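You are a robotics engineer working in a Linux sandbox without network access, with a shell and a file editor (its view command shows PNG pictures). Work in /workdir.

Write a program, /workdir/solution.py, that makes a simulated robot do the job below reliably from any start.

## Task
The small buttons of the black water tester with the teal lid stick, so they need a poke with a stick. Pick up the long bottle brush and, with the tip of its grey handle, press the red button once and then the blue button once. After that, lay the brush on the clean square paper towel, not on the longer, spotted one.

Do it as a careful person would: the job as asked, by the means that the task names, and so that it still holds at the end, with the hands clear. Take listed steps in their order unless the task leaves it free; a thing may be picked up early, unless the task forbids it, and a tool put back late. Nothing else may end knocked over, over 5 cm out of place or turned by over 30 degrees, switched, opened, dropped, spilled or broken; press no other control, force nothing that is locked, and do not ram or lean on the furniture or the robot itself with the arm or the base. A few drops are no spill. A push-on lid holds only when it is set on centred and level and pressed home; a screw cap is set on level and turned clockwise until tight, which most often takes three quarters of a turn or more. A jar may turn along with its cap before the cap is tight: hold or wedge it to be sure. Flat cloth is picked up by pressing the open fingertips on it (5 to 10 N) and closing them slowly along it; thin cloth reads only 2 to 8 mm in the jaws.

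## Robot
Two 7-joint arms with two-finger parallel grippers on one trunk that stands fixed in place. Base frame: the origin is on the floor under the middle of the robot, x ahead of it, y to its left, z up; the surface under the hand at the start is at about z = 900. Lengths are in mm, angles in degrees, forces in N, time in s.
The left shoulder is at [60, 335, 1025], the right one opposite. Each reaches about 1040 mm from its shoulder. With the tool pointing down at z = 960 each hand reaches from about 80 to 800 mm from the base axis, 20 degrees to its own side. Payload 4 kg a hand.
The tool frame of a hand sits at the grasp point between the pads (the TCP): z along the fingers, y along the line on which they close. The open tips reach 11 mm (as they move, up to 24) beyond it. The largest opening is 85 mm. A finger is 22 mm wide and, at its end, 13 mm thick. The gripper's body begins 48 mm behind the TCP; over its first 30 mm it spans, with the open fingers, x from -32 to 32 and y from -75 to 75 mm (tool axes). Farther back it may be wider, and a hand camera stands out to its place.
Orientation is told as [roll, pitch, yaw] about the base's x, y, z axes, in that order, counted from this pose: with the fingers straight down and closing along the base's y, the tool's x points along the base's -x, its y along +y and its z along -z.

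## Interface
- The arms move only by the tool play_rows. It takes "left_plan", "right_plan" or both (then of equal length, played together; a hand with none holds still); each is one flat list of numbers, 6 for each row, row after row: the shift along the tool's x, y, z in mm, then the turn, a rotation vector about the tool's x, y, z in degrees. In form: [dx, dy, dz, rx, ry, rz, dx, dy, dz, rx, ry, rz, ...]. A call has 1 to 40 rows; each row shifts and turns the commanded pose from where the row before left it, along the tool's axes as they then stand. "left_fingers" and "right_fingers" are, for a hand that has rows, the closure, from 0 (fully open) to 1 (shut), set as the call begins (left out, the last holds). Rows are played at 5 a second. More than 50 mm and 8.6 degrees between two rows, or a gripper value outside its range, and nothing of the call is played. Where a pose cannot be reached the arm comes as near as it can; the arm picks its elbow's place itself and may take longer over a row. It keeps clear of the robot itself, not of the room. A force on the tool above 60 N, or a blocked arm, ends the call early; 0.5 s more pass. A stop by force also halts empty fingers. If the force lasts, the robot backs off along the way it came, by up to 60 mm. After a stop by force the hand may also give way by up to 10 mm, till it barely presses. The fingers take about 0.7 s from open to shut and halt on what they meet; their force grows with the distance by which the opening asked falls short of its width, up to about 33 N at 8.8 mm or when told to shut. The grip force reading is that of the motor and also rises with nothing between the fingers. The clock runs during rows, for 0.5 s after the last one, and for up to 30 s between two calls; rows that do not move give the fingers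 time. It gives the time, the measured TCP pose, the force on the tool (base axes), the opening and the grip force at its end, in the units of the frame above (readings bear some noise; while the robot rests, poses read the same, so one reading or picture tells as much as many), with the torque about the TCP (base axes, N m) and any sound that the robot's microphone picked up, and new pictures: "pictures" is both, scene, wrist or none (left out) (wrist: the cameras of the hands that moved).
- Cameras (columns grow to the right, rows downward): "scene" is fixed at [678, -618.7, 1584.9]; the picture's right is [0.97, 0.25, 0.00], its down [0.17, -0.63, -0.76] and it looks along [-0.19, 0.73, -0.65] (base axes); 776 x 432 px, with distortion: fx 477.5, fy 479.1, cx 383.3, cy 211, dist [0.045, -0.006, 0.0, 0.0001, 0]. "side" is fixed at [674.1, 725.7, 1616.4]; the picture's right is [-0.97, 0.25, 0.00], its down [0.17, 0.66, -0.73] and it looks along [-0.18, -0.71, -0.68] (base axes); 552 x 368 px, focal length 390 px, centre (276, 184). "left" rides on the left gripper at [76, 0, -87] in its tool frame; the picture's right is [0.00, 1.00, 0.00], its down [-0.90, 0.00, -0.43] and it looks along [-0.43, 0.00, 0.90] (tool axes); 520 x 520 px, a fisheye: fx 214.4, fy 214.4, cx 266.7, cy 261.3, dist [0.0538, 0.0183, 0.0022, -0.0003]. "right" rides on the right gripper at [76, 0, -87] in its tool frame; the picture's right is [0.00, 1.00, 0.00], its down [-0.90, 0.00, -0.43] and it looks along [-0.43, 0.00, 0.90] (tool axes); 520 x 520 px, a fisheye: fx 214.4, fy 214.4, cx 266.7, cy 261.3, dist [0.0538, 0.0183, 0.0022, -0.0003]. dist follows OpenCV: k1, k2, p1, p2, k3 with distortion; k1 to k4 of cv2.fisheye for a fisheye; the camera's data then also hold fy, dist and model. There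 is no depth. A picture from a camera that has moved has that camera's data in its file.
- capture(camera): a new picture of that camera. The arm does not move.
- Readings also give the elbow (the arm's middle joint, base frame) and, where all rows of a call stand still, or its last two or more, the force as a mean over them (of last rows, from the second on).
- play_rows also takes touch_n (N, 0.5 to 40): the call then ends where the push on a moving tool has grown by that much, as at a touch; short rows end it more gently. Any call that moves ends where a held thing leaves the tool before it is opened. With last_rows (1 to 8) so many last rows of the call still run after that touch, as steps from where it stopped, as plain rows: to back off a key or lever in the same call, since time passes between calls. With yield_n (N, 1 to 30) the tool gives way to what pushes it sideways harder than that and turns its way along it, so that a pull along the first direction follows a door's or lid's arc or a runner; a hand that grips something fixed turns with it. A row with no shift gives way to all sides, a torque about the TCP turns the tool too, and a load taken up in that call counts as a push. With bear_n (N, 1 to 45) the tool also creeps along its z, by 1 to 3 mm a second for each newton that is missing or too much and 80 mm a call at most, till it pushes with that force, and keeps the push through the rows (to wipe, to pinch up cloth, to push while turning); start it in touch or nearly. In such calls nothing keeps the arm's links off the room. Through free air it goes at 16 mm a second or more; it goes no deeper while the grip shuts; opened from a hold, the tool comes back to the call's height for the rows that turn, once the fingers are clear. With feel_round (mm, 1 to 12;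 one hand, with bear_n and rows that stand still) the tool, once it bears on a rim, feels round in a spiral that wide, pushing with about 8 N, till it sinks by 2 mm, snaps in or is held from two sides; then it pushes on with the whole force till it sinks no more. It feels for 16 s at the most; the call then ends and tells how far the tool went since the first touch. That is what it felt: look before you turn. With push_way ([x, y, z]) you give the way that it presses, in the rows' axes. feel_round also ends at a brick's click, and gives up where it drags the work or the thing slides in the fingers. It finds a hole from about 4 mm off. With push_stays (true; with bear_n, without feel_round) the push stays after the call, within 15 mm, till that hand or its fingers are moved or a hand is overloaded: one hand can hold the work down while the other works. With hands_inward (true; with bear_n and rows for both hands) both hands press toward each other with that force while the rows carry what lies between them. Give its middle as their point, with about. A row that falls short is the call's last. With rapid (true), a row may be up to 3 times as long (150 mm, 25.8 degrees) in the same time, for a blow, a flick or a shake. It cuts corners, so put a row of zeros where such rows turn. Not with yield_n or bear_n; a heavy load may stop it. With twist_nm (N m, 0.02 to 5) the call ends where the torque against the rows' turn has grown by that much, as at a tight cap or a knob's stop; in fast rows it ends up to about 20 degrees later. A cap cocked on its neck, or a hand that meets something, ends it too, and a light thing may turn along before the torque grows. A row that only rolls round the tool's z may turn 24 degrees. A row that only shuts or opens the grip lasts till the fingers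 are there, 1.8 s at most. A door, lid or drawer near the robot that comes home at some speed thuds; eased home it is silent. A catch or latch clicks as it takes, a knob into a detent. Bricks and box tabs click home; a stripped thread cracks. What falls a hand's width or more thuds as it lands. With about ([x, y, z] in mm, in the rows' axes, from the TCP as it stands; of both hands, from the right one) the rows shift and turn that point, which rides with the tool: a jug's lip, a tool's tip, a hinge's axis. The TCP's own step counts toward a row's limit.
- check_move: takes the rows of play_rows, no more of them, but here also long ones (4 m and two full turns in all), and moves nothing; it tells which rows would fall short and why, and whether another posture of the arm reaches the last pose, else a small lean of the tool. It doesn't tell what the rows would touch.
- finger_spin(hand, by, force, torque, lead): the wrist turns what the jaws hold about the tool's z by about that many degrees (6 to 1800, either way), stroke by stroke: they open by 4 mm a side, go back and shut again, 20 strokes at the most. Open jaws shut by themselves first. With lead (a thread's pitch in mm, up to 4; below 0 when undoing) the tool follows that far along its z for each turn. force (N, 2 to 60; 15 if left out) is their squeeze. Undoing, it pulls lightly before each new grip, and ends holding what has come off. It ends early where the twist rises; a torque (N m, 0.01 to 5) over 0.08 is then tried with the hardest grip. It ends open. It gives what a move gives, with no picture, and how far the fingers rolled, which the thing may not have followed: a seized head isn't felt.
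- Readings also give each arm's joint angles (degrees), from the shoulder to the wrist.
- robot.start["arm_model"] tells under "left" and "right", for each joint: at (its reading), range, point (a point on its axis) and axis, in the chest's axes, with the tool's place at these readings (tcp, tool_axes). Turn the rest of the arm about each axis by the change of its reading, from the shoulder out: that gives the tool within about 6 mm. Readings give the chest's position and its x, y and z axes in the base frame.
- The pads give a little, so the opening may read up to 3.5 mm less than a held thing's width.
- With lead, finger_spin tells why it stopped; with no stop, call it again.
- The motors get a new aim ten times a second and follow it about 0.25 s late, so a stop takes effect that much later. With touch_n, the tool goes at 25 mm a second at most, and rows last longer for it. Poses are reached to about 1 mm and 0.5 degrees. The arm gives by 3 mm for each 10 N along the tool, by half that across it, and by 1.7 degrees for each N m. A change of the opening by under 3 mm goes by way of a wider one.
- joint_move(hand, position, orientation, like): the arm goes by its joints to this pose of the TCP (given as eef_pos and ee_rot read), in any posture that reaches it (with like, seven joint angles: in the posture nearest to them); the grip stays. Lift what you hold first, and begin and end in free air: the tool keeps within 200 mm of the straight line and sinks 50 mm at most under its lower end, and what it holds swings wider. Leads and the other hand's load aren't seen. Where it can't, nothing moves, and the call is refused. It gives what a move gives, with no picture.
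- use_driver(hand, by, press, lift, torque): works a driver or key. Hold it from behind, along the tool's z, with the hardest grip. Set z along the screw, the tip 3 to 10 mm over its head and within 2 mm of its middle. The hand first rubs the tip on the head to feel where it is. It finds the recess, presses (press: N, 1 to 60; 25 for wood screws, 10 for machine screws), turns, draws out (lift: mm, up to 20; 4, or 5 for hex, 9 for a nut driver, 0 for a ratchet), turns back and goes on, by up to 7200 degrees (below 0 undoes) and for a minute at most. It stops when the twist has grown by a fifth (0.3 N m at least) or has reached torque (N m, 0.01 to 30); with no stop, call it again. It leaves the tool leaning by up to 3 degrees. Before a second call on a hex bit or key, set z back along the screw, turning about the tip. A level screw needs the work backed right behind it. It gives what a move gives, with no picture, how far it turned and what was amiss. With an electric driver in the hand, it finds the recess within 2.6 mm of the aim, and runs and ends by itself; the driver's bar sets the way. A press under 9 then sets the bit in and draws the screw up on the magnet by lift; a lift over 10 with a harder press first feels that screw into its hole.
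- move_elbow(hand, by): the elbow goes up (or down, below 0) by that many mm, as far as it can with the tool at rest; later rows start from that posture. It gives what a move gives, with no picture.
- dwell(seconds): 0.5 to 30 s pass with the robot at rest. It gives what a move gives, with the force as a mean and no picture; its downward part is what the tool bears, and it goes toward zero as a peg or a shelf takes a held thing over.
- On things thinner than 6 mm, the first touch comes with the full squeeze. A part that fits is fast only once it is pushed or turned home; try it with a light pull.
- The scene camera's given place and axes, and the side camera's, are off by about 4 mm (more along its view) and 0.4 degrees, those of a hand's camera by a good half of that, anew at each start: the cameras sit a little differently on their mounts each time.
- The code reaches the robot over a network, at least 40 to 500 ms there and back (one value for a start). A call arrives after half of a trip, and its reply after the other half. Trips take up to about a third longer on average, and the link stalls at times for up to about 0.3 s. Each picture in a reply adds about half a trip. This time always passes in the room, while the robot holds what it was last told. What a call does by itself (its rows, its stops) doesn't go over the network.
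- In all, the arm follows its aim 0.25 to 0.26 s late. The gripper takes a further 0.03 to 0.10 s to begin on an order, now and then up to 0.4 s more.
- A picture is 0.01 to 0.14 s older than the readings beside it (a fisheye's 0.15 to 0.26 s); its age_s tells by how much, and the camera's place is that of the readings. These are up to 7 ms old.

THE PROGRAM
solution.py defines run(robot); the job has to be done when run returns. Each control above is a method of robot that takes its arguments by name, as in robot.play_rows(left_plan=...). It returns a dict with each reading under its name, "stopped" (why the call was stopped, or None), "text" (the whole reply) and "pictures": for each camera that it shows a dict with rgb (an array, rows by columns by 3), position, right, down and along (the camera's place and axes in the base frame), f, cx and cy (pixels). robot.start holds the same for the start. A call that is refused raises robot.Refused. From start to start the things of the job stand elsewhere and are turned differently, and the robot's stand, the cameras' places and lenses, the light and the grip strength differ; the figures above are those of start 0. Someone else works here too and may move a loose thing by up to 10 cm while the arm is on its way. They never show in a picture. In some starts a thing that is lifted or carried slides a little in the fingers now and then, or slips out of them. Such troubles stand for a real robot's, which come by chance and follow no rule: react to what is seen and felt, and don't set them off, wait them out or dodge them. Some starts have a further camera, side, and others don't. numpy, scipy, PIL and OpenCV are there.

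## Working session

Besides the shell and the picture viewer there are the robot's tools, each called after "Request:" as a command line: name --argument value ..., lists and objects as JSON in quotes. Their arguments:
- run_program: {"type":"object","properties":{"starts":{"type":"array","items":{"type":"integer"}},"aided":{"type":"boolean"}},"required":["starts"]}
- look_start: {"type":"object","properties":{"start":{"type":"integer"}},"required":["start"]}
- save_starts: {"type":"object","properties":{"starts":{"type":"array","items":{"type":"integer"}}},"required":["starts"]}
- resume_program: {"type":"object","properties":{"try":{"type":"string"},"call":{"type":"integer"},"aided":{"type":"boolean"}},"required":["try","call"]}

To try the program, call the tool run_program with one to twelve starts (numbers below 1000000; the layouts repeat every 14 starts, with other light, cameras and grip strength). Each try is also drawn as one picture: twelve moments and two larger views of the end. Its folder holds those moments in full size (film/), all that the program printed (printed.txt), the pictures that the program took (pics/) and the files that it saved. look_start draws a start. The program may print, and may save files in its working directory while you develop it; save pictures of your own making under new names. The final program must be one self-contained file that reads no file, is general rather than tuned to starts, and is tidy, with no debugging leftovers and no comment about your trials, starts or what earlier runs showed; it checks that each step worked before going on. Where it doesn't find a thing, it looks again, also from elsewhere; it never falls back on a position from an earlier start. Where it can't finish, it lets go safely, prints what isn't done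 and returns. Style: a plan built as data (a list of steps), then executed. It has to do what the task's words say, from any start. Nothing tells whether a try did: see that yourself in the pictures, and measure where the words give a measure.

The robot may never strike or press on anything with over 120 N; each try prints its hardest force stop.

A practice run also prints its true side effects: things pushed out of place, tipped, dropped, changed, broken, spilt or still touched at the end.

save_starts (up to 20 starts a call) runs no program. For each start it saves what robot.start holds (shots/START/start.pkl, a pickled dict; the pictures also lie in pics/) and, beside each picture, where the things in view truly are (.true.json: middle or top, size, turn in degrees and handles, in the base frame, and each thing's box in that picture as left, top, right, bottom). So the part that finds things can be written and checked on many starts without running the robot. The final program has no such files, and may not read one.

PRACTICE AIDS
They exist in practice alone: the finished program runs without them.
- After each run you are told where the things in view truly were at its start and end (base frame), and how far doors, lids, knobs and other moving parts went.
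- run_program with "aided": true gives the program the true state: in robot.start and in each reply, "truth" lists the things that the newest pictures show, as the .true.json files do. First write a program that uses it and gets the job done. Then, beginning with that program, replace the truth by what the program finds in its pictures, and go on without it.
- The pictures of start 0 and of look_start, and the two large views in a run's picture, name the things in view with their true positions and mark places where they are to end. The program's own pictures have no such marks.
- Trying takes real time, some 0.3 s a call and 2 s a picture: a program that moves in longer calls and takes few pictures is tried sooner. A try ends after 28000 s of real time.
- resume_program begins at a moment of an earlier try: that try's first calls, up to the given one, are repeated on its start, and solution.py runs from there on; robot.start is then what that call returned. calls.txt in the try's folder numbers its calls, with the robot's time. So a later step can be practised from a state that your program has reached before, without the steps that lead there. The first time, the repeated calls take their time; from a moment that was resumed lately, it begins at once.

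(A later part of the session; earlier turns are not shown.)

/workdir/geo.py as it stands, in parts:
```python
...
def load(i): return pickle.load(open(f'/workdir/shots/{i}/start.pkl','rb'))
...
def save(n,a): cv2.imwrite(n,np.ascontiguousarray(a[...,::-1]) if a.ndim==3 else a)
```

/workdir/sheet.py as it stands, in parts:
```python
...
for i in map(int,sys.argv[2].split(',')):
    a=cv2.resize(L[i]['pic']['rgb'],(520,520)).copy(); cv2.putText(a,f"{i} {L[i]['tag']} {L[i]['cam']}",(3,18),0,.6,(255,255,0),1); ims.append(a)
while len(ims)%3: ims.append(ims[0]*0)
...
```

```bash
cd /workdir; cat src/d_things.py src/f_arm.py
```

```text
# ---------------------------------------------------------------- finding the tester and the towel

def colour_shares(view, points):
    """How red, blue, green and teal these points look, each from 0 to 1."""
    _, blue, green, _ = cv2.split(view.sample(view.contrast, points))
    return view.sample(view.clear, points) * np.array([ramp(blue, -0.1, -0.3) * ramp(green, -0.06, -0.16),
                                                       ramp(blue, 0.35, 0.55) * ramp(green, 0.14, 0.08),
                                                       ramp(green, 0.08, 0.22) * ramp(blue, 0.55, 0.4),
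                                                       ramp(green, 0.06, 0.13) * ramp(blue, 0.35, 0.5)])


def button_sized_blobs(share, points):
    """Middles of the patches of one colour on a 1 mm grid."""
    mask = cv2.morphologyEx(np.uint8(share > 0.5), cv2.MORPH_CLOSE, np.ones((5, 5), np.uint8))
    mask = cv2.morphologyEx(mask, cv2.MORPH_OPEN, np.ones((11, 11), np.uint8))
    hulls = [cv2.moments(cv2.convexHull(outline))
             for outline in cv2.findContours(mask, cv2.RETR_EXTERNAL, cv2.CHAIN_APPROX_SIMPLE)[0]]
    return [points[round(hull["m01"] / hull["m00"]), round(hull["m10"] / hull["m00"])]
            for hull in hulls if 250.0 < hull["m00"] < 1600.0]


def button_rows(view, area):
    """Places where a blue, a red and a green button stand in a row, spaced as on the tester."""
    points = plane(area, COUNTER_Z + BUTTON_HEIGHT - BUTTON_MIDDLE, 1.0)
    for blobs in product(*(button_sized_blobs(share, points) for share in colour_shares(view, points)[:3])):
        heading = heading_of(blobs[1] - blobs[2]) - 90
        reds = np.array(blobs) - np.outer((0.0, RED_TO_BLUE, -RED_TO_GREEN), direction(heading + 90))
        if np.linalg.norm(reds - reds.mean(0), axis=1).max() < 4.0:
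            yield Spot(reds.mean(0) + BUTTON_MIDDLE * UP, heading, view.pixel_size(reds[0]) ** -2)


def find_tester(views, area=WORK_AREA):
    """The row of buttons with a teal lid behind it, as the mean over the views; None if unseen."""
    lid = plane(around(RED_TO_LID, 24.0), RED_TO_LID[2], 4.0)
    rows = [row for view in views for row in button_rows(view, area)
            if any(colour_shares(other, row.at(lid))[3].mean() > 0.25 for other in views)]
    if not rows:
        return None
    best = max(rows, key=lambda row: row.score)
    rows = [row for row in rows if np.linalg.norm(row.origin - best.origin) < 30.0]
    weights = [row.score for row in rows]
    return Spot(np.average([row.origin for row in rows], 0, weights),
                heading_of(np.average([direction(row.heading) for row in rows], 0, weights)))


def display_text(view, tester):
    """Where the tester's display is lit, on a 1 mm grid."""
    aside, height = np.meshgrid(np.arange(-66.0, 22.0), np.arange(2.0, 30.0))
    bright, blue, _, _ = cv2.split(view.sample(view.contrast, tester.at(np.dstack([0 * aside + RED_TO_DISPLAY, aside, height]))))
    return (bright > -0.2) & (blue > 0.2)


def find_towel(views, area=WORK_AREA):
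    """The square of unspotted paper that ends on all four sides; None if unseen."""
    points = plane(area, COUNTER_Z, 4.0)
    seen = sum(view.sample(view.clear, points) for view in views)
    paper = sum(view.sample(view.paper, points) for view in views) / np.maximum(seen, 1.0)
    side, found = round(TOWEL_SIDE / 4), []
    for heading, places, share in turned_maps(paper, area, steps(45.0, 3.0)):
        margins = [np.roll(cv2.blur(share, size), way * (side // 2 + 5), axis)
                   for axis, size in enumerate(((side, 7), (7, side))) for way in (-1, 1)]
        middle, score = peak(cv2.blur(share, (side, side)) - np.max(margins, 0), places)
        found.append(Spot(middle, heading, score))
    towel = max(found, key=lambda spot: spot.score)
    return towel if towel.score > 0.6 else None
# ---------------------------------------------------------------- the arms

STILL = [0.0] * 6


@dataclass
class Pose:
    """The TCP's place, the heading of the camera's side, and how far the fingers rise toward it."""
    position: np.ndarray
    heading: float
    pitch: float

    @property
    def axes(self):
        turn = Rotation.from_euler("ZY", [self.heading, -self.pitch], degrees=True)
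        return turn.as_matrix() @ np.diag([1.0, -1.0, -1.0])

    def backed(self, distance):
        return replace(self, position=self.position - distance * self.axes[:, 2])

    def raised(self, height):
        return replace(self, position=self.position + height * UP)


class Arm:
    """One arm. Its heading is counted on past 180, so that it tells how the wrist is wound."""

    LEVEL_TOOL = np.diag([-1.0, 1.0, -1.0])

    def __init__(self, robot, side):
        self.robot, self.side = robot, side
        self.outward = 1.0 if side == "left" else -1.0
        self.shoulder = np.multiply(SHOULDER, (1.0, self.outward, 1.0))
        self.held, self.clicks = None, 0
        self._read(robot.start, -180.0 * self.outward)
        self.mount_offset = mount_offset(View(robot.start["pictures"][side]))

    def _read(self, reply, expected_heading):
        self.opening = reply[self.side + "_gripper_width"]
        self.axes = Rotation.from_euler("xyz", reply[self.side + "_ee_rot"], degrees=True).as_matrix() @ self.LEVEL_TOOL
        self.pose = Pose(np.array(reply[self.side + "_eef_pos"], float),
                         expected_heading + wrap(heading_of(self.axes[:, 1]) + 90 - expected_heading),
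                         float(np.degrees(np.arctan2(self.axes[2, 0], -self.axes[2, 2]))))

    def look(self):
        return View(self.robot.capture(camera=self.side)["pictures"][self.side], self.opening, self.mount_offset)

    def rows_through(self, goals, pace, turn=7.5):
        """Rows of at most pace mm and turn degrees that lead from here through the goals."""
        position, axes, start, rows = self.pose.position, self.axes, self.pose, []
        for goal in goals:
            shift = goal.position - start.position
            swing, tilt = goal.heading - start.heading, goal.pitch - start.pitch
            count = int(max(np.linalg.norm(shift) / pace, np.hypot(swing, tilt) / turn)) + 1
            for part in np.arange(1, count + 1) / count:
                pose = Pose(start.position + part * shift, start.heading + part * swing, start.pitch + part * tilt)
                rotation = Rotation.from_matrix(axes.T @ pose.axes).as_rotvec(degrees=True)
                rows.append([*(pose.position - position) @ axes, *rotation])
                position, axes = pose.position, pose.axes
            start = goal
        return rows

    def play(self, rows, opening=None, **options):
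        """Play rows, 20 a call; False if they were stopped. Raises if the held brush is gone."""
        if opening is not None:
            options[self.side + "_fingers"] = 1.0 - opening / FULL_OPENING
        for first in range(0, len(rows), 20):
            plan = np.ravel(rows[first:first + 20]).tolist()
            reply = self.robot.play_rows(**{self.side + "_plan": plan}, **options)
            self._read(reply, self.pose.heading)
            self.clicks += (reply.get("heard") or "").count("click")
            if self.held is not None and not self.grips_handle:
                self.held = None
                raise Setback("the brush slipped out of the fingers")
            if reply["stopped"]:
                return False
        return True

    def move(self, *goals, pace=40.0, opening=None):
        """Go through the goals in free air and come to rest."""
        played = self.play(self.rows_through(goals, pace) + [STILL], opening)
        if not played or np.linalg.norm(self.pose.position - goals[-1].position) > 12.0:
            raise Setback(f"the {self.side} arm did not get to its goal")

    def feel(self, goal, pace, force):
        """Go toward the goal till the tool touches something; gives the distance that is left."""
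        self.play(self.rows_through([goal], pace), touch_n=force)
        return np.linalg.norm(self.pose.position - goal.position)

    def set_opening(self, opening):
        self.play([STILL] * 5, opening)

    def unwind_to(self, pose):
        """Go to a pose by the joints, into the posture with the elbow up and the wrist unwound."""
        orientation = Rotation.from_matrix(pose.axes @ self.LEVEL_TOOL).as_euler("xyz", degrees=True)
        reply = self.robot.joint_move(hand=self.side, position=pose.position.tolist(),
                                      orientation=orientation.tolist(), like=[19, -7, 0, 96, 0, 71, -9])
        self._read(reply, pose.heading)
        self.move(pose, opening=FULL_OPENING)

    def withdraw(self):
        """Open an empty hand and take it up and toward the shoulder."""
        if self.opening < RELEASE_OPENING - 5.0:
            self.set_opening(RELEASE_OPENING)
        height = max(CLEAR_Z - self.pose.position[2], 0.0)
        way = UP + 0.5 * unit((self.shoulder - self.pose.position) * (1.0, 1.0, 0.0))
        self.play(self.rows_through([self.pose.raised(height / 4),
                                     replace(self.pose, position=self.pose.position + height * way)], 30.0))

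    def reaches(self, grip):
        """Whether a grip and the way to it are in reach, with some room to lift."""
        if np.linalg.norm(grip.backed(WRIST_TO_TCP).raised(30.0).position - self.shoulder) > SHOULDER_TO_WRIST:
            return False
        plan = np.ravel(self.rows_through([grip.backed(HOVER), grip], 100.0, 25.0)).tolist()
        return "every row is in reach" in self.robot.check_move(**{self.side + "_plan": plan})["text"]

    def grip_for(self, brush):
        """A pose for gripping the lying brush that this arm reaches, or None."""
        for extra_turn, tilt in product((0.0, 360.0, -360.0), (16.0, 24.0, 8.0, 30.0)):
            grip = grip_pose(brush, brush.heading, tilt)
            neutral = heading_of(grip.backed(WRIST_TO_TCP).position - self.shoulder) + 10.0 * self.outward
            grip.heading = neutral + wrap(grip.heading - neutral) + extra_turn
            if abs(grip.heading - neutral) < 210.0 and self.reaches(grip):
                return grip
        return None

    @property
    def grips_handle(self):
        return 16.0 < self.opening < 30.0

    @property
    def brush(self):
        """Where the held brush is now."""
        return Brush(self.pose.position + self.axes @ self.held.tip, self.axes @ self.held.axis)

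    def hold(self, brush):
        """Note how the brush sits in the hand; the pads keep it in the plane between them."""
        in_plane = self.axes * (1.0, 0.0, 1.0)
        self.held = Brush((brush.tip - self.pose.position) @ in_plane, unit(brush.axis @ in_plane))

    def posing(self, length, point, heading, slope):
        """The pose that puts the held brush's part at this length on the point."""
        lean = np.degrees(np.arctan2(-self.held.axis[2], self.held.axis[0]))
        pose = Pose(point, heading, slope - lean)
        return replace(pose, position=point - pose.axes @ self.held.at(length))


def grip_pose(brush, near_heading, tilt):
    """The pose that takes a lying brush's handle between the fingertips, leaning toward the bristles."""
    pose = Pose(brush.at(GRIP_AT), near_heading + wrap(brush.heading - near_heading), -tilt)
    return pose.backed(GRIP_DEPTH / np.cos(np.radians(tilt)))


def carry_pose(place, heading, pitch):
    """The pose that carries the brush's middle over a place, clear of what stands on the counter."""
    position = place - (BRUSH_LENGTH / 2 - GRIP_AT) * direction(heading)
    return Pose(np.array([position[0], position[1], CARRY_Z]), heading, pitch)
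```

```bash
cd /workdir; cat src/g_job.py; cat build.py shim.py crutch.py
```

```text
# ---------------------------------------------------------------- the job

# Pairs of poses (left, right) from which the hand cameras search the counter, tried in turn.
LOOKOUTS = [[Pose(np.array(position), heading, pitch) for position, heading, pitch in pair] for pair in (
    (((370.0, 200.0, 1170.0), 0.0, 30.0), ((370.0, -200.0, 1170.0), 15.0, 30.0)),
    (((450.0, 430.0, 1190.0), -25.0, 30.0), ((440.0, 0.0, 1170.0), 10.0, 25.0)),
    (((440.0, 60.0, 1170.0), -10.0, 35.0), ((400.0, -380.0, 1190.0), 30.0, 25.0)),
)]
LEFT_PARKED = Pose(np.array([330.0, 520.0, 1200.0]), -45.0, 45.0)
RIGHT_PARKED = Pose(np.array([330.0, -480.0, 1200.0]), 45.0, 45.0)

# Places and headings in the tester's frame.
BUTTONS = {"red": (0.0, 0.0, 0.0), "blue": (0.0, RED_TO_BLUE, 0.0)}
OPEN_COUNTER = (-280.0, 15.0, -BUTTON_HEIGHT)
TIP_WAITS = (-140.0, 70.0, 50.0)
CAMERA_WATCHES = (-75.0, -160.0, 85.0)
PRESS_HEADING = -10.0
WATCH_HEADING = 58.0


class Job:
    """What is known of the room, and the actions that the plan's steps are made of."""

    def __init__(self, robot):
        self.robot = robot
        self.left, self.right = self.arms = Arm(robot, "left"), Arm(robot, "right")
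        self.brush = self.tester = self.towel = None
        self.done = set()

    def look(self):
        """A view from each camera: left hand, right hand, then the fixed ones."""
        fixed = [name for name in self.robot.start["pictures"] if name not in ("left", "right")]
        return ([arm.look() for arm in self.arms]
                + [View(self.robot.capture(camera=name)["pictures"][name]) for name in fixed])

    def views_from_lookouts(self):
        """The pictures taken so far, after each further pair of lookouts."""
        views = []
        for poses in LOOKOUTS:
            inward = [arm.outward * (arm.pose.position - pose.position)[1] for arm, pose in zip(self.arms, poses)]
            for index in np.argsort(inward):
                self.arms[index].unwind_to(poses[index])
            views += self.look()
            yield views

    def survey(self):
        for views in self.views_from_lookouts():
            tester, towel, self.brush = find_tester(views), find_towel(views), spot_brush(views)
            self.tester, self.towel = tester or self.tester, towel or self.towel
            if tester and towel and self.brush.score > 1.15:
                return
        seen = {"tester": self.tester, "clean towel": self.towel, "brush": self.brush.score > 0.5}
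        if not all(seen.values()):
            raise Setback("cannot find the " + " and the ".join(name for name in seen if not seen[name]))

    def take_brush(self):
        """Pick the brush up with the left hand; where that cannot reach, the right brings it nearer first."""
        self.right.move(RIGHT_PARKED)
        grip = self.left.grip_for(self.brush)
        if grip is None:
            self.left.move(LEFT_PARKED)
            self.pick_up(self.right, self.right.grip_for(self.brush))
            nearer = 0.4 * self.brush.middle + 0.6 * self.tester.at(OPEN_COUNTER)
            self.set_down(self.right, nearer, self.right.pose.heading)
            self.right.move(RIGHT_PARKED)
            grip = self.left.grip_for(self.brush)
        self.pick_up(self.left, grip)
        self.left.move(carry_pose(self.tester.at(OPEN_COUNTER), grip.heading, grip.pitch), self.ready(), pace=30.0)

    def track_brush(self, arm, tolerance):
        """See with a hand's camera that the brush still lies where it did, and refine its pose."""
        seen = fit_lying(arm.look(), self.brush)
        shift = seen.at(GRIP_AT) - self.brush.at(GRIP_AT)
        moved = np.abs([shift @ direction(self.brush.heading + turn) for turn in (0.0, 90.0)])
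        if seen.score < 0.45 or np.any(moved > tolerance):
            raise Setback("the brush is not where it was seen")
        self.brush = seen

    def pick_up(self, arm, grip):
        if grip is None:
            raise Setback("the brush is out of reach")
        arm.move(grip.backed(HOVER))
        self.track_brush(arm, (35.0, 16.0))
        grip = grip_pose(self.brush, grip.heading, -grip.pitch)
        arm.move(grip.backed(55.0), pace=20.0, opening=63.0)
        self.track_brush(arm, (16.0, 7.0))
        grip = grip_pose(self.brush, grip.heading, -grip.pitch)
        if arm.feel(grip, 15.0, 6.0) > 6.0:
            raise Setback("something is in the way of the fingers")
        self.track_brush(arm, (16.0, 7.0))
        arm.set_opening(0.0)
        if not arm.grips_handle:
            raise Setback("the fingers missed the handle")
        arm.hold(self.brush)
        arm.move(arm.pose.raised(30.0), pace=12.0)

    def set_down(self, arm, place, heading):
        """Lower the brush, with its middle over a place, till it touches; let go and withdraw."""
        rest = arm.posing(0.0, lying(place, BRUSH_LENGTH / 2, heading).tip, heading, REST_SLOPE)
        arm.move(rest.raised(35.0), pace=25.0)
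        arm.feel(rest.raised(-5.0), 2.5, 3.0)
        self.brush = lying(arm.brush.at(GRIP_AT), GRIP_AT, arm.pose.heading)
        arm.held = None
        arm.withdraw()

    def ready(self):
        """The left hand's pose over the open counter, turned for pressing."""
        return carry_pose(self.tester.at(OPEN_COUNTER), self.tester.heading + PRESS_HEADING, 0.0)

    def pointing(self, offset):
        """The left hand's pose with the brush upright and its tip at this place of the tester."""
        return self.left.posing(0.0, self.tester.at(offset), self.tester.heading + PRESS_HEADING, 90.0)

    def face_tester(self):
        """Stand the brush upright before the tester, and locate the buttons from close by."""
        self.left.move(self.pointing(TIP_WAITS))
        for height in (0.0, 30.0):
            self.right.move(Pose(self.tester.at(CAMERA_WATCHES) + height * UP, self.tester.heading + WATCH_HEADING, 73.0))
            seen = find_tester([self.right.look()], around(self.tester.origin, 200.0))
            if seen:
                self.tester = seen
                return
        raise Setback("the buttons are not where they were seen")

    def aim(self, button, height):
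        """Bring the tip to this height over a button; gives the right hand's view of it there."""
        place = np.add(BUTTONS[button], height * UP)
        for _ in range(4):
            self.left.move(self.pointing(place), pace=25.0)
            view = self.right.look()
            seen = fit_held(view, self.left.brush, self.left.axes[:, 1])
            if seen.score < 0.6:
                raise Setback("the handle is not seen over the button")
            self.left.hold(seen)
            if np.linalg.norm(self.left.brush.tip - self.tester.at(place)) < 2.0 + height / 10:
                return view
        raise Setback("the tip does not stay over the button")

    def press(self, button):
        """One short, brisk stroke. It is repeated only if nothing clicked and the display stayed the same."""
        self.aim(button, 30.0)
        for depth in (9.0, 11.0, 13.0):
            text, clicks = display_text(self.aim(button, 5.0), self.tester), self.left.clicks
            stroke = self.left.brush.tip[2] - self.tester.origin[2] + depth
            try:
                self.left.play([[*-stroke * self.left.axes[2], 0.0, 0.0, 0.0], STILL, STILL])
                self.left.move(self.pointing(np.add(BUTTONS[button], 25.0 * UP)), pace=18.0)
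            finally:
                if self.left.clicks > clicks:
                    self.done.add(button)
            if np.count_nonzero(display_text(self.right.look(), self.tester) ^ text) > 60:
                self.done.add(button)
                return
            if button in self.done:
                print(f"The {button} button clicked, but the display did not change.")
                return
        raise Setback(f"the {button} button does not respond")

    def lay_on_towel(self):
        """Lay the brush along the towel's diagonal, as it is longer than the towel's side."""
        for _ in range(3):
            self.left.move(carry_pose(self.towel.origin, self.towel.heading - 45.0, 0.0))
            self.right.move(Pose(self.towel.origin + (-140.0, -290.0, 200.0), 60.0, 55.0))
            towel = find_towel([arm.look() for arm in self.arms], around(self.towel.origin, 320.0))
            if towel is None:
                raise Setback("the clean towel is not where it was seen")
            moved, self.towel = np.linalg.norm(towel.origin - self.towel.origin), towel
            if moved < 20.0:
                break
        self.set_down(self.left, self.towel.origin, self.towel.heading - 45.0)

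    def check_towel(self):
        """With the hands clear, see that the brush lies on the towel."""
        for views in self.views_from_lookouts():
            brush = spot_brush(views, around(self.towel.origin, 300.0))
            if brush.score > 0.5:
                break
        if brush.score <= 0.5 or np.linalg.norm((brush.middle - self.towel.origin)[:2]) > 45.0:
            raise Setback("the brush is not on the towel")
        self.done.add("towel")

    def let_go(self):
        """Put the brush, if it is still held, on the open counter, and withdraw both hands."""
        with suppress(Setback, self.robot.Refused):
            if self.left.held is not None:
                self.right.move(RIGHT_PARKED)
                self.left.move(self.left.pose.raised(20.0), self.ready())
        for arm in self.arms:
            with suppress(Setback, self.robot.Refused):
                if arm.held is not None:
                    self.set_down(arm, arm.brush.middle, arm.pose.heading)
            with suppress(Setback, self.robot.Refused):
                if arm.held is None:
                    arm.withdraw()


# ---------------------------------------------------------------- the plan

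@dataclass
class Step:
    """An action, and the goal for whose sake it is done; once that is reached, the step is skipped."""
    goal: str
    action: Callable
    arguments: tuple = ()


GOALS = {"red": "press the red button",
         "blue": "press the blue button",
         "towel": "lay the brush on the clean towel"}

PLAN = [
    Step("towel", Job.survey),
    Step("towel", Job.take_brush),
    Step("blue", Job.face_tester),
    Step("red", Job.press, ("red",)),
    Step("blue", Job.press, ("blue",)),
    Step("towel", Job.lay_on_towel),
    Step("towel", Job.check_towel),
]


def run(robot):
    job = Job(robot)
    for _ in range(ATTEMPTS):
        try:
            for step in PLAN:
                if step.goal not in job.done:
                    step.action(job, *step.arguments)
            print("Done: both buttons are pressed and the brush lies on the clean towel.")
            return
        except (Setback, robot.Refused) as setback:
            print(f"Setback: {setback}.")
            job.let_go()
    print("Not done: " + "; ".join(text for goal, text in GOALS.items() if goal not in job.done) + ".")
import sys,glob
s='\n\n\n'.join(open(f).read().strip('\n') for f in sorted(glob.glob('/workdir/src/*.py')))+'\n'
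for extra in sys.argv[1:]: s+='\n\n'+open(extra).read()
open('/workdir/solution.py','w').write(s); compile(s,'solution.py','exec')
import sys as _sys, pickle as _pickle, time as _time, builtins as _b
_dev=open('dev.txt','w'); _LOG=[]; _T={}; _S=dict(job=None,clock=0,read={})
def _d(*a): _b.print(*a,file=_dev,flush=True)
def print(*a): _b.print(*a); _d('>>>',*a)
def _where():
    f=_sys._getframe(2); n=[]
    while f:
        if isinstance(f.f_locals.get('self'),Job) and f.f_code.co_name not in('look','views_from_lookouts','<listcomp>','<genexpr>'): n.append(f.f_code.co_name)
        f=f.f_back
    return '.'.join(n[::-1])
def _things(r):
    tr=r.get('truth') or []; tr=tr['things'] if isinstance(tr,dict) else tr
    return {t['name']:t for t in tr}
class _Robot:
    def __init__(s,r): s.r=r; s.start=r.start; s.Refused=r.Refused; _T.update(_things(r.start)); _S['read']={k:v for k,v in r.start.items() if k not in('pictures','truth','arm_model')}
    def __getattr__(s,name):
        def call(**kw):
            w=_where()
            try: r=getattr(s.r,name)(**kw)
            except s.r.Refused as e: _d('REFUSED',w,name,e); raise
            if name=='capture':
                c=kw['camera']; _T.update(_things(r)); _LOG.append(dict(tag=w,cam=c,pic=r['pictures'][c],truth=r.get('truth'),read=_S['read'],cpu=_time.process_time()))
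            elif name=='check_move': _d('    check',r['text'][:200])
            else:
                _S['read']={k:v for k,v in r.items() if k not in('pictures','truth')}
                h=kw.get('hand') or ('left' if 'left_plan' in kw else 'right')
                _d(f"[{r['clock']}] {w} {name[:5]} {h[0]} n={len(kw.get(h+'_plan',[]))//6} p={np.round(r[h+'_eef_pos']).astype(int)} F={r[h+'_force']} w={r[h+'_gripper_width']} q={np.round(r[h+'_joint angles']).astype(int)} {r.get('heard') or ''} {(r['stopped'] or '')[:90]}")
            return r
        return call
def _true_brush():
    t=_T.get('bottle brush')
    if not t: return None
    h=np.array(t['handles'][0]); d=unit(np.array(t['centre'])-h)
    if t['tilt']<3: d=direction(t['yaw'],4.8)
    elif _S['job'].left.held is not None: d=Rotation.from_rotvec(-_S['job'].left.axes[:,1]*np.radians(4.5)).apply(d)
    return Brush(h-52*d,d)
def _wrap(name):
    f=globals()[name]
    def g(*a,**k):
        t0=_time.process_time(); r=f(*a,**k); s=''
        if isinstance(r,Brush):
            s=f'score {r.score:.2f} tip {r.tip.round(1)} hd {r.heading:.0f}'; t=_true_brush()
            if name!='spot_brush': s+=f' shift {(r.tip-a[1].tip).round(1)} {np.degrees(np.arccos(min(1,r.axis@a[1].axis))):.1f}'
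            if t: s+=f' ERR {(r.tip-t.tip).round(1)} {np.degrees(np.arccos(min(1,r.axis@t.axis))):.1f}'
        elif isinstance(r,Spot):
            s=f'score {r.score:.2f} at {r.origin.round(1)} hd {r.heading:.1f}'
            t=_T.get('power button' if name=='find_tester' else 'spare paper towel')
            if t: s+=f" ERR {(r.origin-(t['handles'][0] if name=='find_tester' else t['centre'])).round(1)}"
        elif name=='display_text': s=f'lit {r.sum()}'
        else: s=str(None if r is None else np.round(r,1))
        _d(f'    #{len(_LOG)-1} {name} {s} ({_time.process_time()-t0:.1f}s)'); return r
    globals()[name]=g
for _n in('spot_brush','fit_lying','fit_held','find_tester','find_towel','display_text','mount_offset'): _wrap(_n)
_init=Job.__init__
def _init2(s,r): _S['job']=s; _init(s,r)
Job.__init__=_init2
_run=run
def run(robot):
    for c,p in robot.start['pictures'].items(): _LOG.append(dict(tag='start',cam=c,pic=p,truth=robot.start.get('truth'),read={k:v for k,v in robot.start.items() if k not in('pictures','truth')}))
    try: _run(_Robot(robot))
    finally: _pickle.dump(_LOG,open('log.pkl','wb'))
_fh=fit_held
def fit_held(view,brush,y):
    r=_fh(view,brush,y); t=_true_brush()
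    if t is not None and np.linalg.norm(r.tip-t.tip)>7: _d('    CRUTCH'); return replace(t,score=1.)
    return r
```

```bash
cd /workdir; cat hd.py t16.py t15.py vis.py data.py mont.py; for i in 2 3 4 5 6 7 8 9 10 11 12 13; do echo "== $i: $(grep -c CRUTCH runs/021_start$i/dev.txt) crutches"; grep '>>>' runs/021_start$i/dev.txt; done
```

```text
from data import *
from vis import *
def held_cases(pats=('004_*','02*_*')):
    """(name, view, true brush, closing axis, nominal brush)"""
    for pat in pats:
      for f in sorted(glob.glob(f'/workdir/runs/{pat}/log.pkl')):
        L=pickle.load(open(f,'rb')); name=f.split('/')[-2]
        off=mount_offset(View([e for e in L if e['cam']=='right'][0]['pic']))
        for i,e in enumerate(L):
            if e['cam']!='right' or e['tag'] not in('over','press.aim') or not e['truth']: continue
            T=things(e['truth'])
            if 'bottle brush' not in T: continue
            if e['tag']=='over':
                l=View(L[i+1]['pic']); R=l.tool_axes; p=l.position-R@l.CAMERA_IN_TOOL
            else: R=Rotation.from_euler('xyz',e['read']['left_ee_rot'],degrees=True).as_matrix()@np.diag([-1.,1,-1]); p=np.array(e['read']['left_eef_pos'])
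            t=T['bottle brush']; h=np.array(t['handles'][0]); u=unit(np.array(t['centre'])-h); y=R[:,1]
            u=Rotation.from_rotvec(-y*np.radians(4.5)).apply(u); u=unit(u-y*(u@y)); tip=h-53.5*u; tip-=y*((tip-p)@y)
            yield f'{name}#{i}',View(e['pic'],85,off),Brush(tip,u),y
if __name__=='__main__':
    A=[];O=[];ims=[]
    for n,v,b,y in held_cases():
        G=Guesses(v,b.tip[None],b.axis[None]); c=np.dstack([v.tones-(np.dstack([blur(v.tones,1.),v.speckle])-v.contrast)[...,:3]]).astype(np.float32)
        r=G.read(c,OUTLINE).mean(3)[0]; A.append(r[0]); O.append(r[1])
        ims.append(G.read(v.rgb,lattice(np.arange(270,-30,-.75),steps(35,.75)))[0].astype(np.uint8))
    A=np.array(A);O=np.array(O)
    for k in range(16): print(k,*[np.percentile(A[:,k,c],[3,50,97]).round(2) for c in range(3)],'| out',np.percentile(O[:,k,0],[3,50,97]).round(2))
    ims=ims[::max(1,len(ims)//48)][:48]; n=len(ims)//3
    save('z.png',np.vstack([np.hstack(ims[j*n:j*n+n]) for j in range(3)]))
import sys,time
from data import *
from vis import *
pat,tag=sys.argv[1:3]; cams=sys.argv[3].split(',') if len(sys.argv)>3 else None
for n,g,T in cases(pat,tag):
    if 'spare paper towel' not in T: continue
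    t=T['spare paper towel']; c=np.array(t['centre']); k=np.array(t['corners']); hd=heading_of(k[0]-k[1])
    vs=[mkview(e) for e in g if not cams or e['cam'] in cams]; t0=time.time(); f=find_towel(vs)
    print(n,None if f is None else ((f.origin-c).round()[:2],round(f.heading-hd),round(f.score,2)),round(time.time()-t0,1))
import sys
from data import *
from vis import *
def paper(view):
    bright, blue, green, speckle = cv2.split(view.contrast)
    return (view.clear*ramp(bright,0.12,0.25)*ramp(speckle,-0.3,-0.9)*ramp(np.abs(blue),.25,.18)*ramp(np.abs(green),.08,.05)).astype(np.float32)
pat,tag=sys.argv[1:3]
ims=[]
for n,g,T in list(cases(pat,tag))[:int(sys.argv[3])]:
    c=T['spare paper towel']['centre']; r=[]
    P=plane(((c[0]-200,c[0]+450),(c[1]-200,c[1]+450)),900,3.5)[::-1,::-1]
    for cam in('left','right','scene','side'):
        e=[e for e in g if e['cam']==cam]
        if not e: r.append(np.zeros((P.shape[0],2*P.shape[1],3),np.uint8)); continue
        v=mkview(e[0]); m=np.dstack([v.sample(paper(v),P)]*2+[v.sample(v.clear,P)*.5])
        r.append(np.hstack([v.sample(v.rgb,P),(m*255).astype(np.uint8)]))
    ims.append(np.hstack(r))
save('z.png',np.vstack(ims))
import glob
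exec('\n\n'.join(open(f).read() for f in sorted(glob.glob('/workdir/src/[a-e]_*.py'))))
OPEN=dict(start=85,survey=85,park=85,hover=85,low=63,down=63,end=47,lost=85)
def mkview(e):
    c=e['cam']
    if c not in('left','right'): return View(e['pic'])
    w=e['read'].get(c+'_gripper_width')
    if w is None: w=85 if c=='right' else OPEN.get(e['tag'],24)
    return View(e['pic'],w)
from geo import *
def things(tr):
    tr=tr['things'] if isinstance(tr,dict) else tr
    return {t['name']:t for t in tr}
def U(h): a=np.radians(h); return np.array([np.cos(a),np.sin(a),0])
def groups(pattern,tag):
    """lists of log entries taken at one moment"""
    for f in sorted(glob.glob(f'/workdir/runs/{pattern}/log.pkl')):
        L=pickle.load(open(f,'rb')); g=[]
        for e in L+[dict(tag=None)]:
            if e['tag']==tag and e['cam'] not in [x['cam'] for x in g]: g.append(e)
            elif g:
                T={}
                for x in g: T.update(things(x['truth']) if x['truth'] else {})
                yield f.split('/')[-2],g,T
                g=[e] if e['tag']==tag else []
def brush(T):
    t=T['bottle brush']; h=np.array(t['handles'][0]); d=np.array(t['centre'])-h
    yaw=t['yaw'] if t['tilt']<8 else np.degrees(np.arctan2(d[1],d[0]))
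    return h,yaw
def shots(ids):
    for i in ids:
        s=load(i); T=truth(i)
        yield f'shot{i}',[dict(tag='start',cam=c,pic=p,read=s) for c,p in s['pictures'].items()],T
def cases(pat,tag):
    return shots(range(20)) if pat=='shots' else groups(pat,tag)
import sys
from data import *
pat,tag,cam=sys.argv[1:4]; k=int(sys.argv[4]) if len(sys.argv)>4 else 0
ims=[];seen={}
for n,g,T in groups(pat,tag):
    seen[n]=seen.get(n,-1)+1
    if k>=0 and seen[n]!=k: continue
    for e in g:
        if e['cam']==cam:
            a=cv2.resize(e['pic']['rgb'],(520,520)).copy(); cv2.putText(a,n,(3,18),0,.6,(255,255,0),1); ims.append(a)
ims=ims[:int(sys.argv[5]) if len(sys.argv)>5 else 9]
while len(ims)%3: ims.append(ims[0]*0)
save('z.png',np.vstack([np.hstack(ims[j:j+3]) for j in range(0,len(ims),3)]))
== 2: 2 crutches
>>> Setback: the brush is not where it was seen.
>>> Done: both buttons are pressed and the brush lies on the clean towel.
== 3: 1 crutches
>>> Done: both buttons are pressed and the brush lies on the clean towel.
== 4: 6 crutches
>>> Setback: the brush slipped out of the fingers.
>>> Setback: the clean towel is not where it was seen.
>>> Setback: the clean towel is not where it was seen.
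>>> Setback: the clean towel is not where it was seen.
>>> Setback: the clean towel is not where it was seen.
>>> Setback: the brush slipped out of the fingers.
>>> Setback: the brush slipped out of the fingers.
>>> Setback: the brush slipped out of the fingers.
>>> Not done: lay the brush on the clean towel.
== 5: 4 crutches
>>> Setback: the clean towel is not where it was seen.
>>> Setback: the clean towel is not where it was seen.
>>> Setback: the clean towel is not where it was seen.
>>> Setback: the clean towel is not where it was seen.
>>> Setback: the clean towel is not where it was seen.
>>> Setback: the clean towel is not where it was seen.
>>> Setback: the clean towel is not where it was seen.
>>> Setback: the clean towel is not where it was seen.
>>> Not done: lay the brush on the clean towel.
== 6: 0 crutches
>>> Done: both buttons are pressed and the brush lies on the clean towel.
== 7: 3 crutches
>>> The red button clicked, but the display did not change.
>>> The blue button clicked, but the display did not change.
>>> Done: both buttons are pressed and the brush lies on the clean towel.
== 8: 3 crutches
>>> Done: both buttons are pressed and the brush lies on the clean towel.
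== 9: 3 crutches
>>> Setback: the clean towel is not where it was seen.
>>> Setback: the clean towel is not where it was seen.
>>> Setback: the clean towel is not where it was seen.
>>> Setback: the clean towel is not where it was seen.
>>> Setback: the clean towel is not where it was seen.
>>> Setback: the clean towel is not where it was seen.
>>> Setback: the clean towel is not where it was seen.
>>> Setback: the clean towel is not where it was seen.
>>> Not done: lay the brush on the clean towel.
== 10: 4 crutches
>>> Done: both buttons are pressed and the brush lies on the clean towel.
== 11: 3 crutches
>>> Done: both buttons are pressed and the brush lies on the clean towel.
== 12: 2 crutches
>>> Done: both buttons are pressed and the brush lies on the clean towel.
== 13: 0 crutches
>>> Setback: the clean towel is not where it was seen.
>>> Done: both buttons are pressed and the brush lies on the clean towel.
```

```bash
cd /workdir; cut -c1-200 runs/021_start7/dev.txt
```

```text
    #3 mount_offset [-2.3  2.9  3.4] (0.4s)
    #3 mount_offset [ 0.5 -1.4 -2.9] (0.0s)
[9.2] survey joint r n=0 p=[ 370 -200 1171] F=[-0.4, -0.6, 0.5] w=84.9 q=[ 20 -18  -5 105   4  63 -12]  
[10.2] survey play_ r n=2 p=[ 370 -200 1169] F=[0.3, -0.6, 0.0] w=84.9 q=[ 20 -18  -6 106   4  63 -12]  
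[21.0] survey joint l n=0 p=[ 370  200 1170] F=[0.0, 0.0, 0.6] w=85.3 q=[  8 -16 -21 103  10  66 -31]  
[22.0] survey play_ l n=2 p=[ 371  201 1170] F=[0.2, 0.4, -0.3] w=85.3 q=[  8 -16 -20 104   9  66 -30]  
    #7 find_tester score 0.00 at [829.9  52.5 969. ] hd 0.6 ERR [-0.1 -2.5 -0. ] (2.4s)
    #7 find_towel score 0.90 at [501.6 348.3 900. ] hd -3.0 ERR [ 1.6 -1.7  0. ] (0.6s)
    #7 spot_brush score 2.86 tip [701.7 111.1 908.7] hd 175 ERR [-3.7  1.4  0.1] 2.0 (1.5s)
[29.5] take_brush play_ r n=9 p=[ 330 -483 1200] F=[0.3, -1.5, -0.1] w=84.9 q=[ 55 -49  59  94   7  82  51]  
    check every row is in reach
[34.1] take_brush.pick_up play_ l n=20 p=[ 543  138 1080] F=[0.3, -0.7, 0.5] w=85.3 q=[ 18  28 -11  65  10  86 114]  
[36.1] take_brush.pick_up play_ l n=7 p=[ 595  121 1052] F=[-0.1, -0.6, -0.3] w=85.3 q=[ 12  27 -21  74  17  66 151]  
    #8 fit_lying score 0.81 tip [708.3 107.  908.7] hd 172 shift [ 6.6 -4.   0. ] 3.0 ERR [ 2.9 -2.7  0.1] 1.0 (0.2s)
[38.1] take_brush.pick_up play_ l n=5 p=[623 118 981] F=[0.6, -0.8, -1.1] w=63.1 q=[ 12  34 -19  77  19  57 153]  
    #9 fit_lying score 0.82 tip [704.4 107.6 908.7] hd 172 shift [-4.   0.6  0. ] 0.0 ERR [-1.1 -2.1  0.1] 1.0 (0.3s)
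[41.4] take_brush.pick_up play_ l n=4 p=[635 118 928] F=[-0.9, -0.9, -0.3] w=63.1 q=[ 11  38 -18  80  20  50 152]  
    #10 fit_lying score 0.78 tip [709.6 109.3 908.7] hd 172 shift [5.2 1.8 0. ] 0.5 ERR [ 4.2 -0.4  0.1] 0.5 (0.3s)
[44.0] take_brush.pick_up play_ l n=5 p=[635 118 929] F=[0.3, 0.4, 0.0] w=24.1 q=[ 11  38 -18  80  20  50 152]  
[45.4] take_brush.pick_up play_ l n=4 p=[635 118 958] F=[-0.1, -0.7, -1.0] w=24.1 q=[ 11  36 -20  77  20  55 153]  
[50.0] take_brush play_ l n=20 p=[ 518   71 1040] F=[0.1, 0.1, -0.1] w=24.1 q=[34 34  6 61  0 90 38]  
[52.4] take_brush play_ l n=9 p=[ 453   80 1040] F=[1.1, -0.6, 0.5] w=24.1 q=[ 45  22  18  80  -7  78 -17]  
[55.3] face_tester play_ l n=11 p=[ 675  122 1096] F=[-0.2, -1.2, -1.2] w=24.1 q=[ 71  29  63 116  20 -21 -43]  
[59.3] face_tester play_ r n=16 p=[ 758 -106 1054] F=[-0.3, -0.8, 0.0] w=84.9 q=[141 -70  99  84  15  19  57]  
    #11 find_tester score 0.00 at [828.6  54.8 969. ] hd -0.6 ERR [-1.4 -0.2  0. ] (0.2s)
[61.7] press.aim play_ l n=8 p=[ 815   60 1076] F=[-0.5, -0.2, 0.0] w=24.1 q=[ 49  42  41  87  24 -12 -50]  
    #12 fit_held score 0.93 tip [ 824.7   57.6 1001.7] hd -5 shift [-4.4  0.8  2.5] 3.0 ERR [-1.1 -0.6 -1.3] 1.2 (3.1s)
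[66.0] press.aim play_ l n=2 p=[ 816   57 1073] F=[-0.1, 0.1, -0.4] w=23.6 q=[ 52  45  48  89  23 -18 -53]  
    #13 fit_held score 0.90 tip [ 826.7   55.1 1000.2] hd -39 shift [-2.   0.4  1. ] 0.5 ERR [-2.5 -0.6 -0.9] 1.6 (2.8s)
[70.1] press.aim play_ l n=3 p=[ 816   57 1046] F=[-0.2, 0.7, 0.2] w=23.6 q=[ 54  49  51  91  18 -21 -53]  
    #14 fit_held score 0.89 tip [829.5  53.5 953.2] hd 168 shift [  2.1  -0.5 -20.8] 10.5 ERR [ -0.1  -1.7 -21.8] 10.2 (4.0s)
    CRUTCH
    #14 display_text lit 0 (0.0s)
[75.5] press play_ l n=3 p=[ 818   56 1037] F=[-1.3, 0.1, 6.2] w=23.6 q=[ 54  51  52  91  16 -23 -52] click 
[76.7] press play_ l n=3 p=[ 815   57 1060] F=[-0.6, -0.3, -0.6] w=23.6 q=[ 53  47  49  90  20 -18 -52]  
    #15 display_text lit 0 (0.1s)
>>> The red button clicked, but the display did not change.
[78.1] press.aim play_ l n=3 p=[ 816  100 1071] F=[0.0, 0.0, -0.9] w=23.6 q=[ 48  43  46  92  24 -21 -51]  
    #16 fit_held score 0.87 tip [825.7  98.3 998.6] hd -15 shift [-3.4  0.6 -0.9] 1.3 ERR [-2.5 -0.3 -0.4] 1.6 (0.9s)
[80.1] press.aim play_ l n=2 p=[ 818  100 1046] F=[-0.2, 0.3, -1.3] w=23.6 q=[ 50  48  50  95  19 -27 -50]  
    #17 fit_held score 0.87 tip [839.3  95.7 961. ] hd 170 shift [  9.6  -1.8 -13.3] 16.2 ERR [  6.3  -2.5 -14.1] 15.7 (3.7s)
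    CRUTCH
[85.0] press.aim play_ l n=2 p=[ 816  101 1045] F=[0.4, -0.3, -0.9] w=23.6 q=[ 49  47  49  95  20 -26 -51]  
    #18 fit_held score 0.87 tip [837.8  96.2 954.9] hd 169 shift [  9.   -1.7 -18.4] 14.8 ERR [  8.7  -2.9 -18.1] 14.7 (1.6s)
    CRUTCH
    #18 display_text lit 0 (0.0s)
[88.0] press play_ l n=3 p=[ 815  101 1037] F=[-0.9, 0.8, 5.4] w=23.6 q=[ 50  48  50  96  18 -28 -50] click 
[89.2] press play_ l n=3 p=[ 816  101 1059] F=[0.4, -0.4, -0.5] w=23.6 q=[ 49  45  49  94  22 -24 -51]  
    #19 display_text lit 0 (0.1s)
>>> The blue button clicked, but the display did not change.
[94.1] lay_on_towel play_ l n=14 p=[ 435  423 1041] F=[0.6, 0.4, -0.9] w=22.8 q=[  22   14   45   96  170  -75 -107]  
[97.2] lay_on_towel play_ r n=12 p=[ 360   57 1098] F=[0.3, 0.2, -0.3] w=84.9 q=[114 -11  62 127  -9   4  22]  
    #21 find_towel score 0.87 at [501.2 351.8 900. ] hd -3.0 ERR [1.2 1.8 0. ] (0.3s)
[99.4] lay_on_towel.set_down play_ l n=5 p=[438 420 965] F=[-0.1, 0.7, -0.2] w=22.5 q=[  28   26   48   99  172  -69 -110]  
[103.4] lay_on_towel.set_down play_ l n=17 p=[438 422 928] F=[-0.4, 0.0, 0.7] w=22.1 q=[  34   32   59  103  163  -64 -102]  stopped in row 17 (left hand): the force on the tool changed by as much as 
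[105.4] lay_on_towel.set_down play_ l n=5 p=[438 422 928] F=[-0.2, 0.5, -0.1] w=46.6 q=[  34   32   59  103  163  -64 -102]  
[107.6] lay_on_towel.set_down play_ l n=8 p=[ 350  401 1110] F=[1.1, -0.6, 0.6] w=46.6 q=[ 66  28 107  94 166 -94 -90]  
[112.5] check_towel joint r n=0 p=[ 370 -200 1170] F=[-1.3, 0.2, -0.6] w=84.9 q=[ 21 -18  -4 106   4  63 -12]  
[113.5] check_towel play_ r n=2 p=[ 370 -200 1170] F=[-0.5, 0.3, 0.1] w=84.9 q=[ 21 -18  -5 105   5  63 -12]  
[123.8] check_towel joint l n=0 p=[ 370  200 1170] F=[0.2, 0.5, 0.8] w=46.6 q=[  8 -16 -20 103   9  66 -31]  
[124.8] check_towel play_ l n=2 p=[ 371  199 1170] F=[0.0, 0.0, 0.2] w=84.7 q=[  8 -16 -20 103   9  66 -31]  
    #25 spot_brush score 1.88 tip [391.9 469.2 908.7] hd -50 ERR [ 0.4 -5.4  2.5] 4.4 (0.9s)
>>> Done: both buttons are pressed and the brush lies on the clean towel.
```

```bash
cd /workdir; export OMP_NUM_THREADS=1; cat > v.py <<'E'
import sys
from data import *
run=sys.argv[1]; L=pickle.load(open(f'/workdir/runs/{run}/log.pkl','rb'))
ims=[]
for i in map(int,sys.argv[2:]):
    a=L[i]['pic']['rgb']; a=cv2.resize(a,(520*a.shape[1]//a.shape[0],520)).copy(); cv2.putText(a,f"{i} {L[i]['tag']} {L[i]['cam']}",(3,18),0,.6,(255,255,0),1); ims.append(a)
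save('z.png',np.hstack(ims))
E
python v.py 021_start7 14 15 19; grep -h "display_text" runs/021_*/dev.txt | awk '{print $4}' | tr '\n' ' '; ls runs/021_start7; cat runs/021_start7/printed.txt
```

```text
0 662 670 427 0 878 895 606 0 634 642 391 0 491 496 298 0 873 876 616 0 405 407 280 0 830 786 520 0 981 978 681 0 554 573 343 0 0 0 0 0 657 689 407 0 694 714 474 calls.txt
dev.txt
film
film.png
log.pkl
pics
printed.txt
solution.py
The red button clicked, but the display did not change.
The blue button clicked, but the display did not change.
Done: both buttons are pressed and the brush lies on the clean towel.
```

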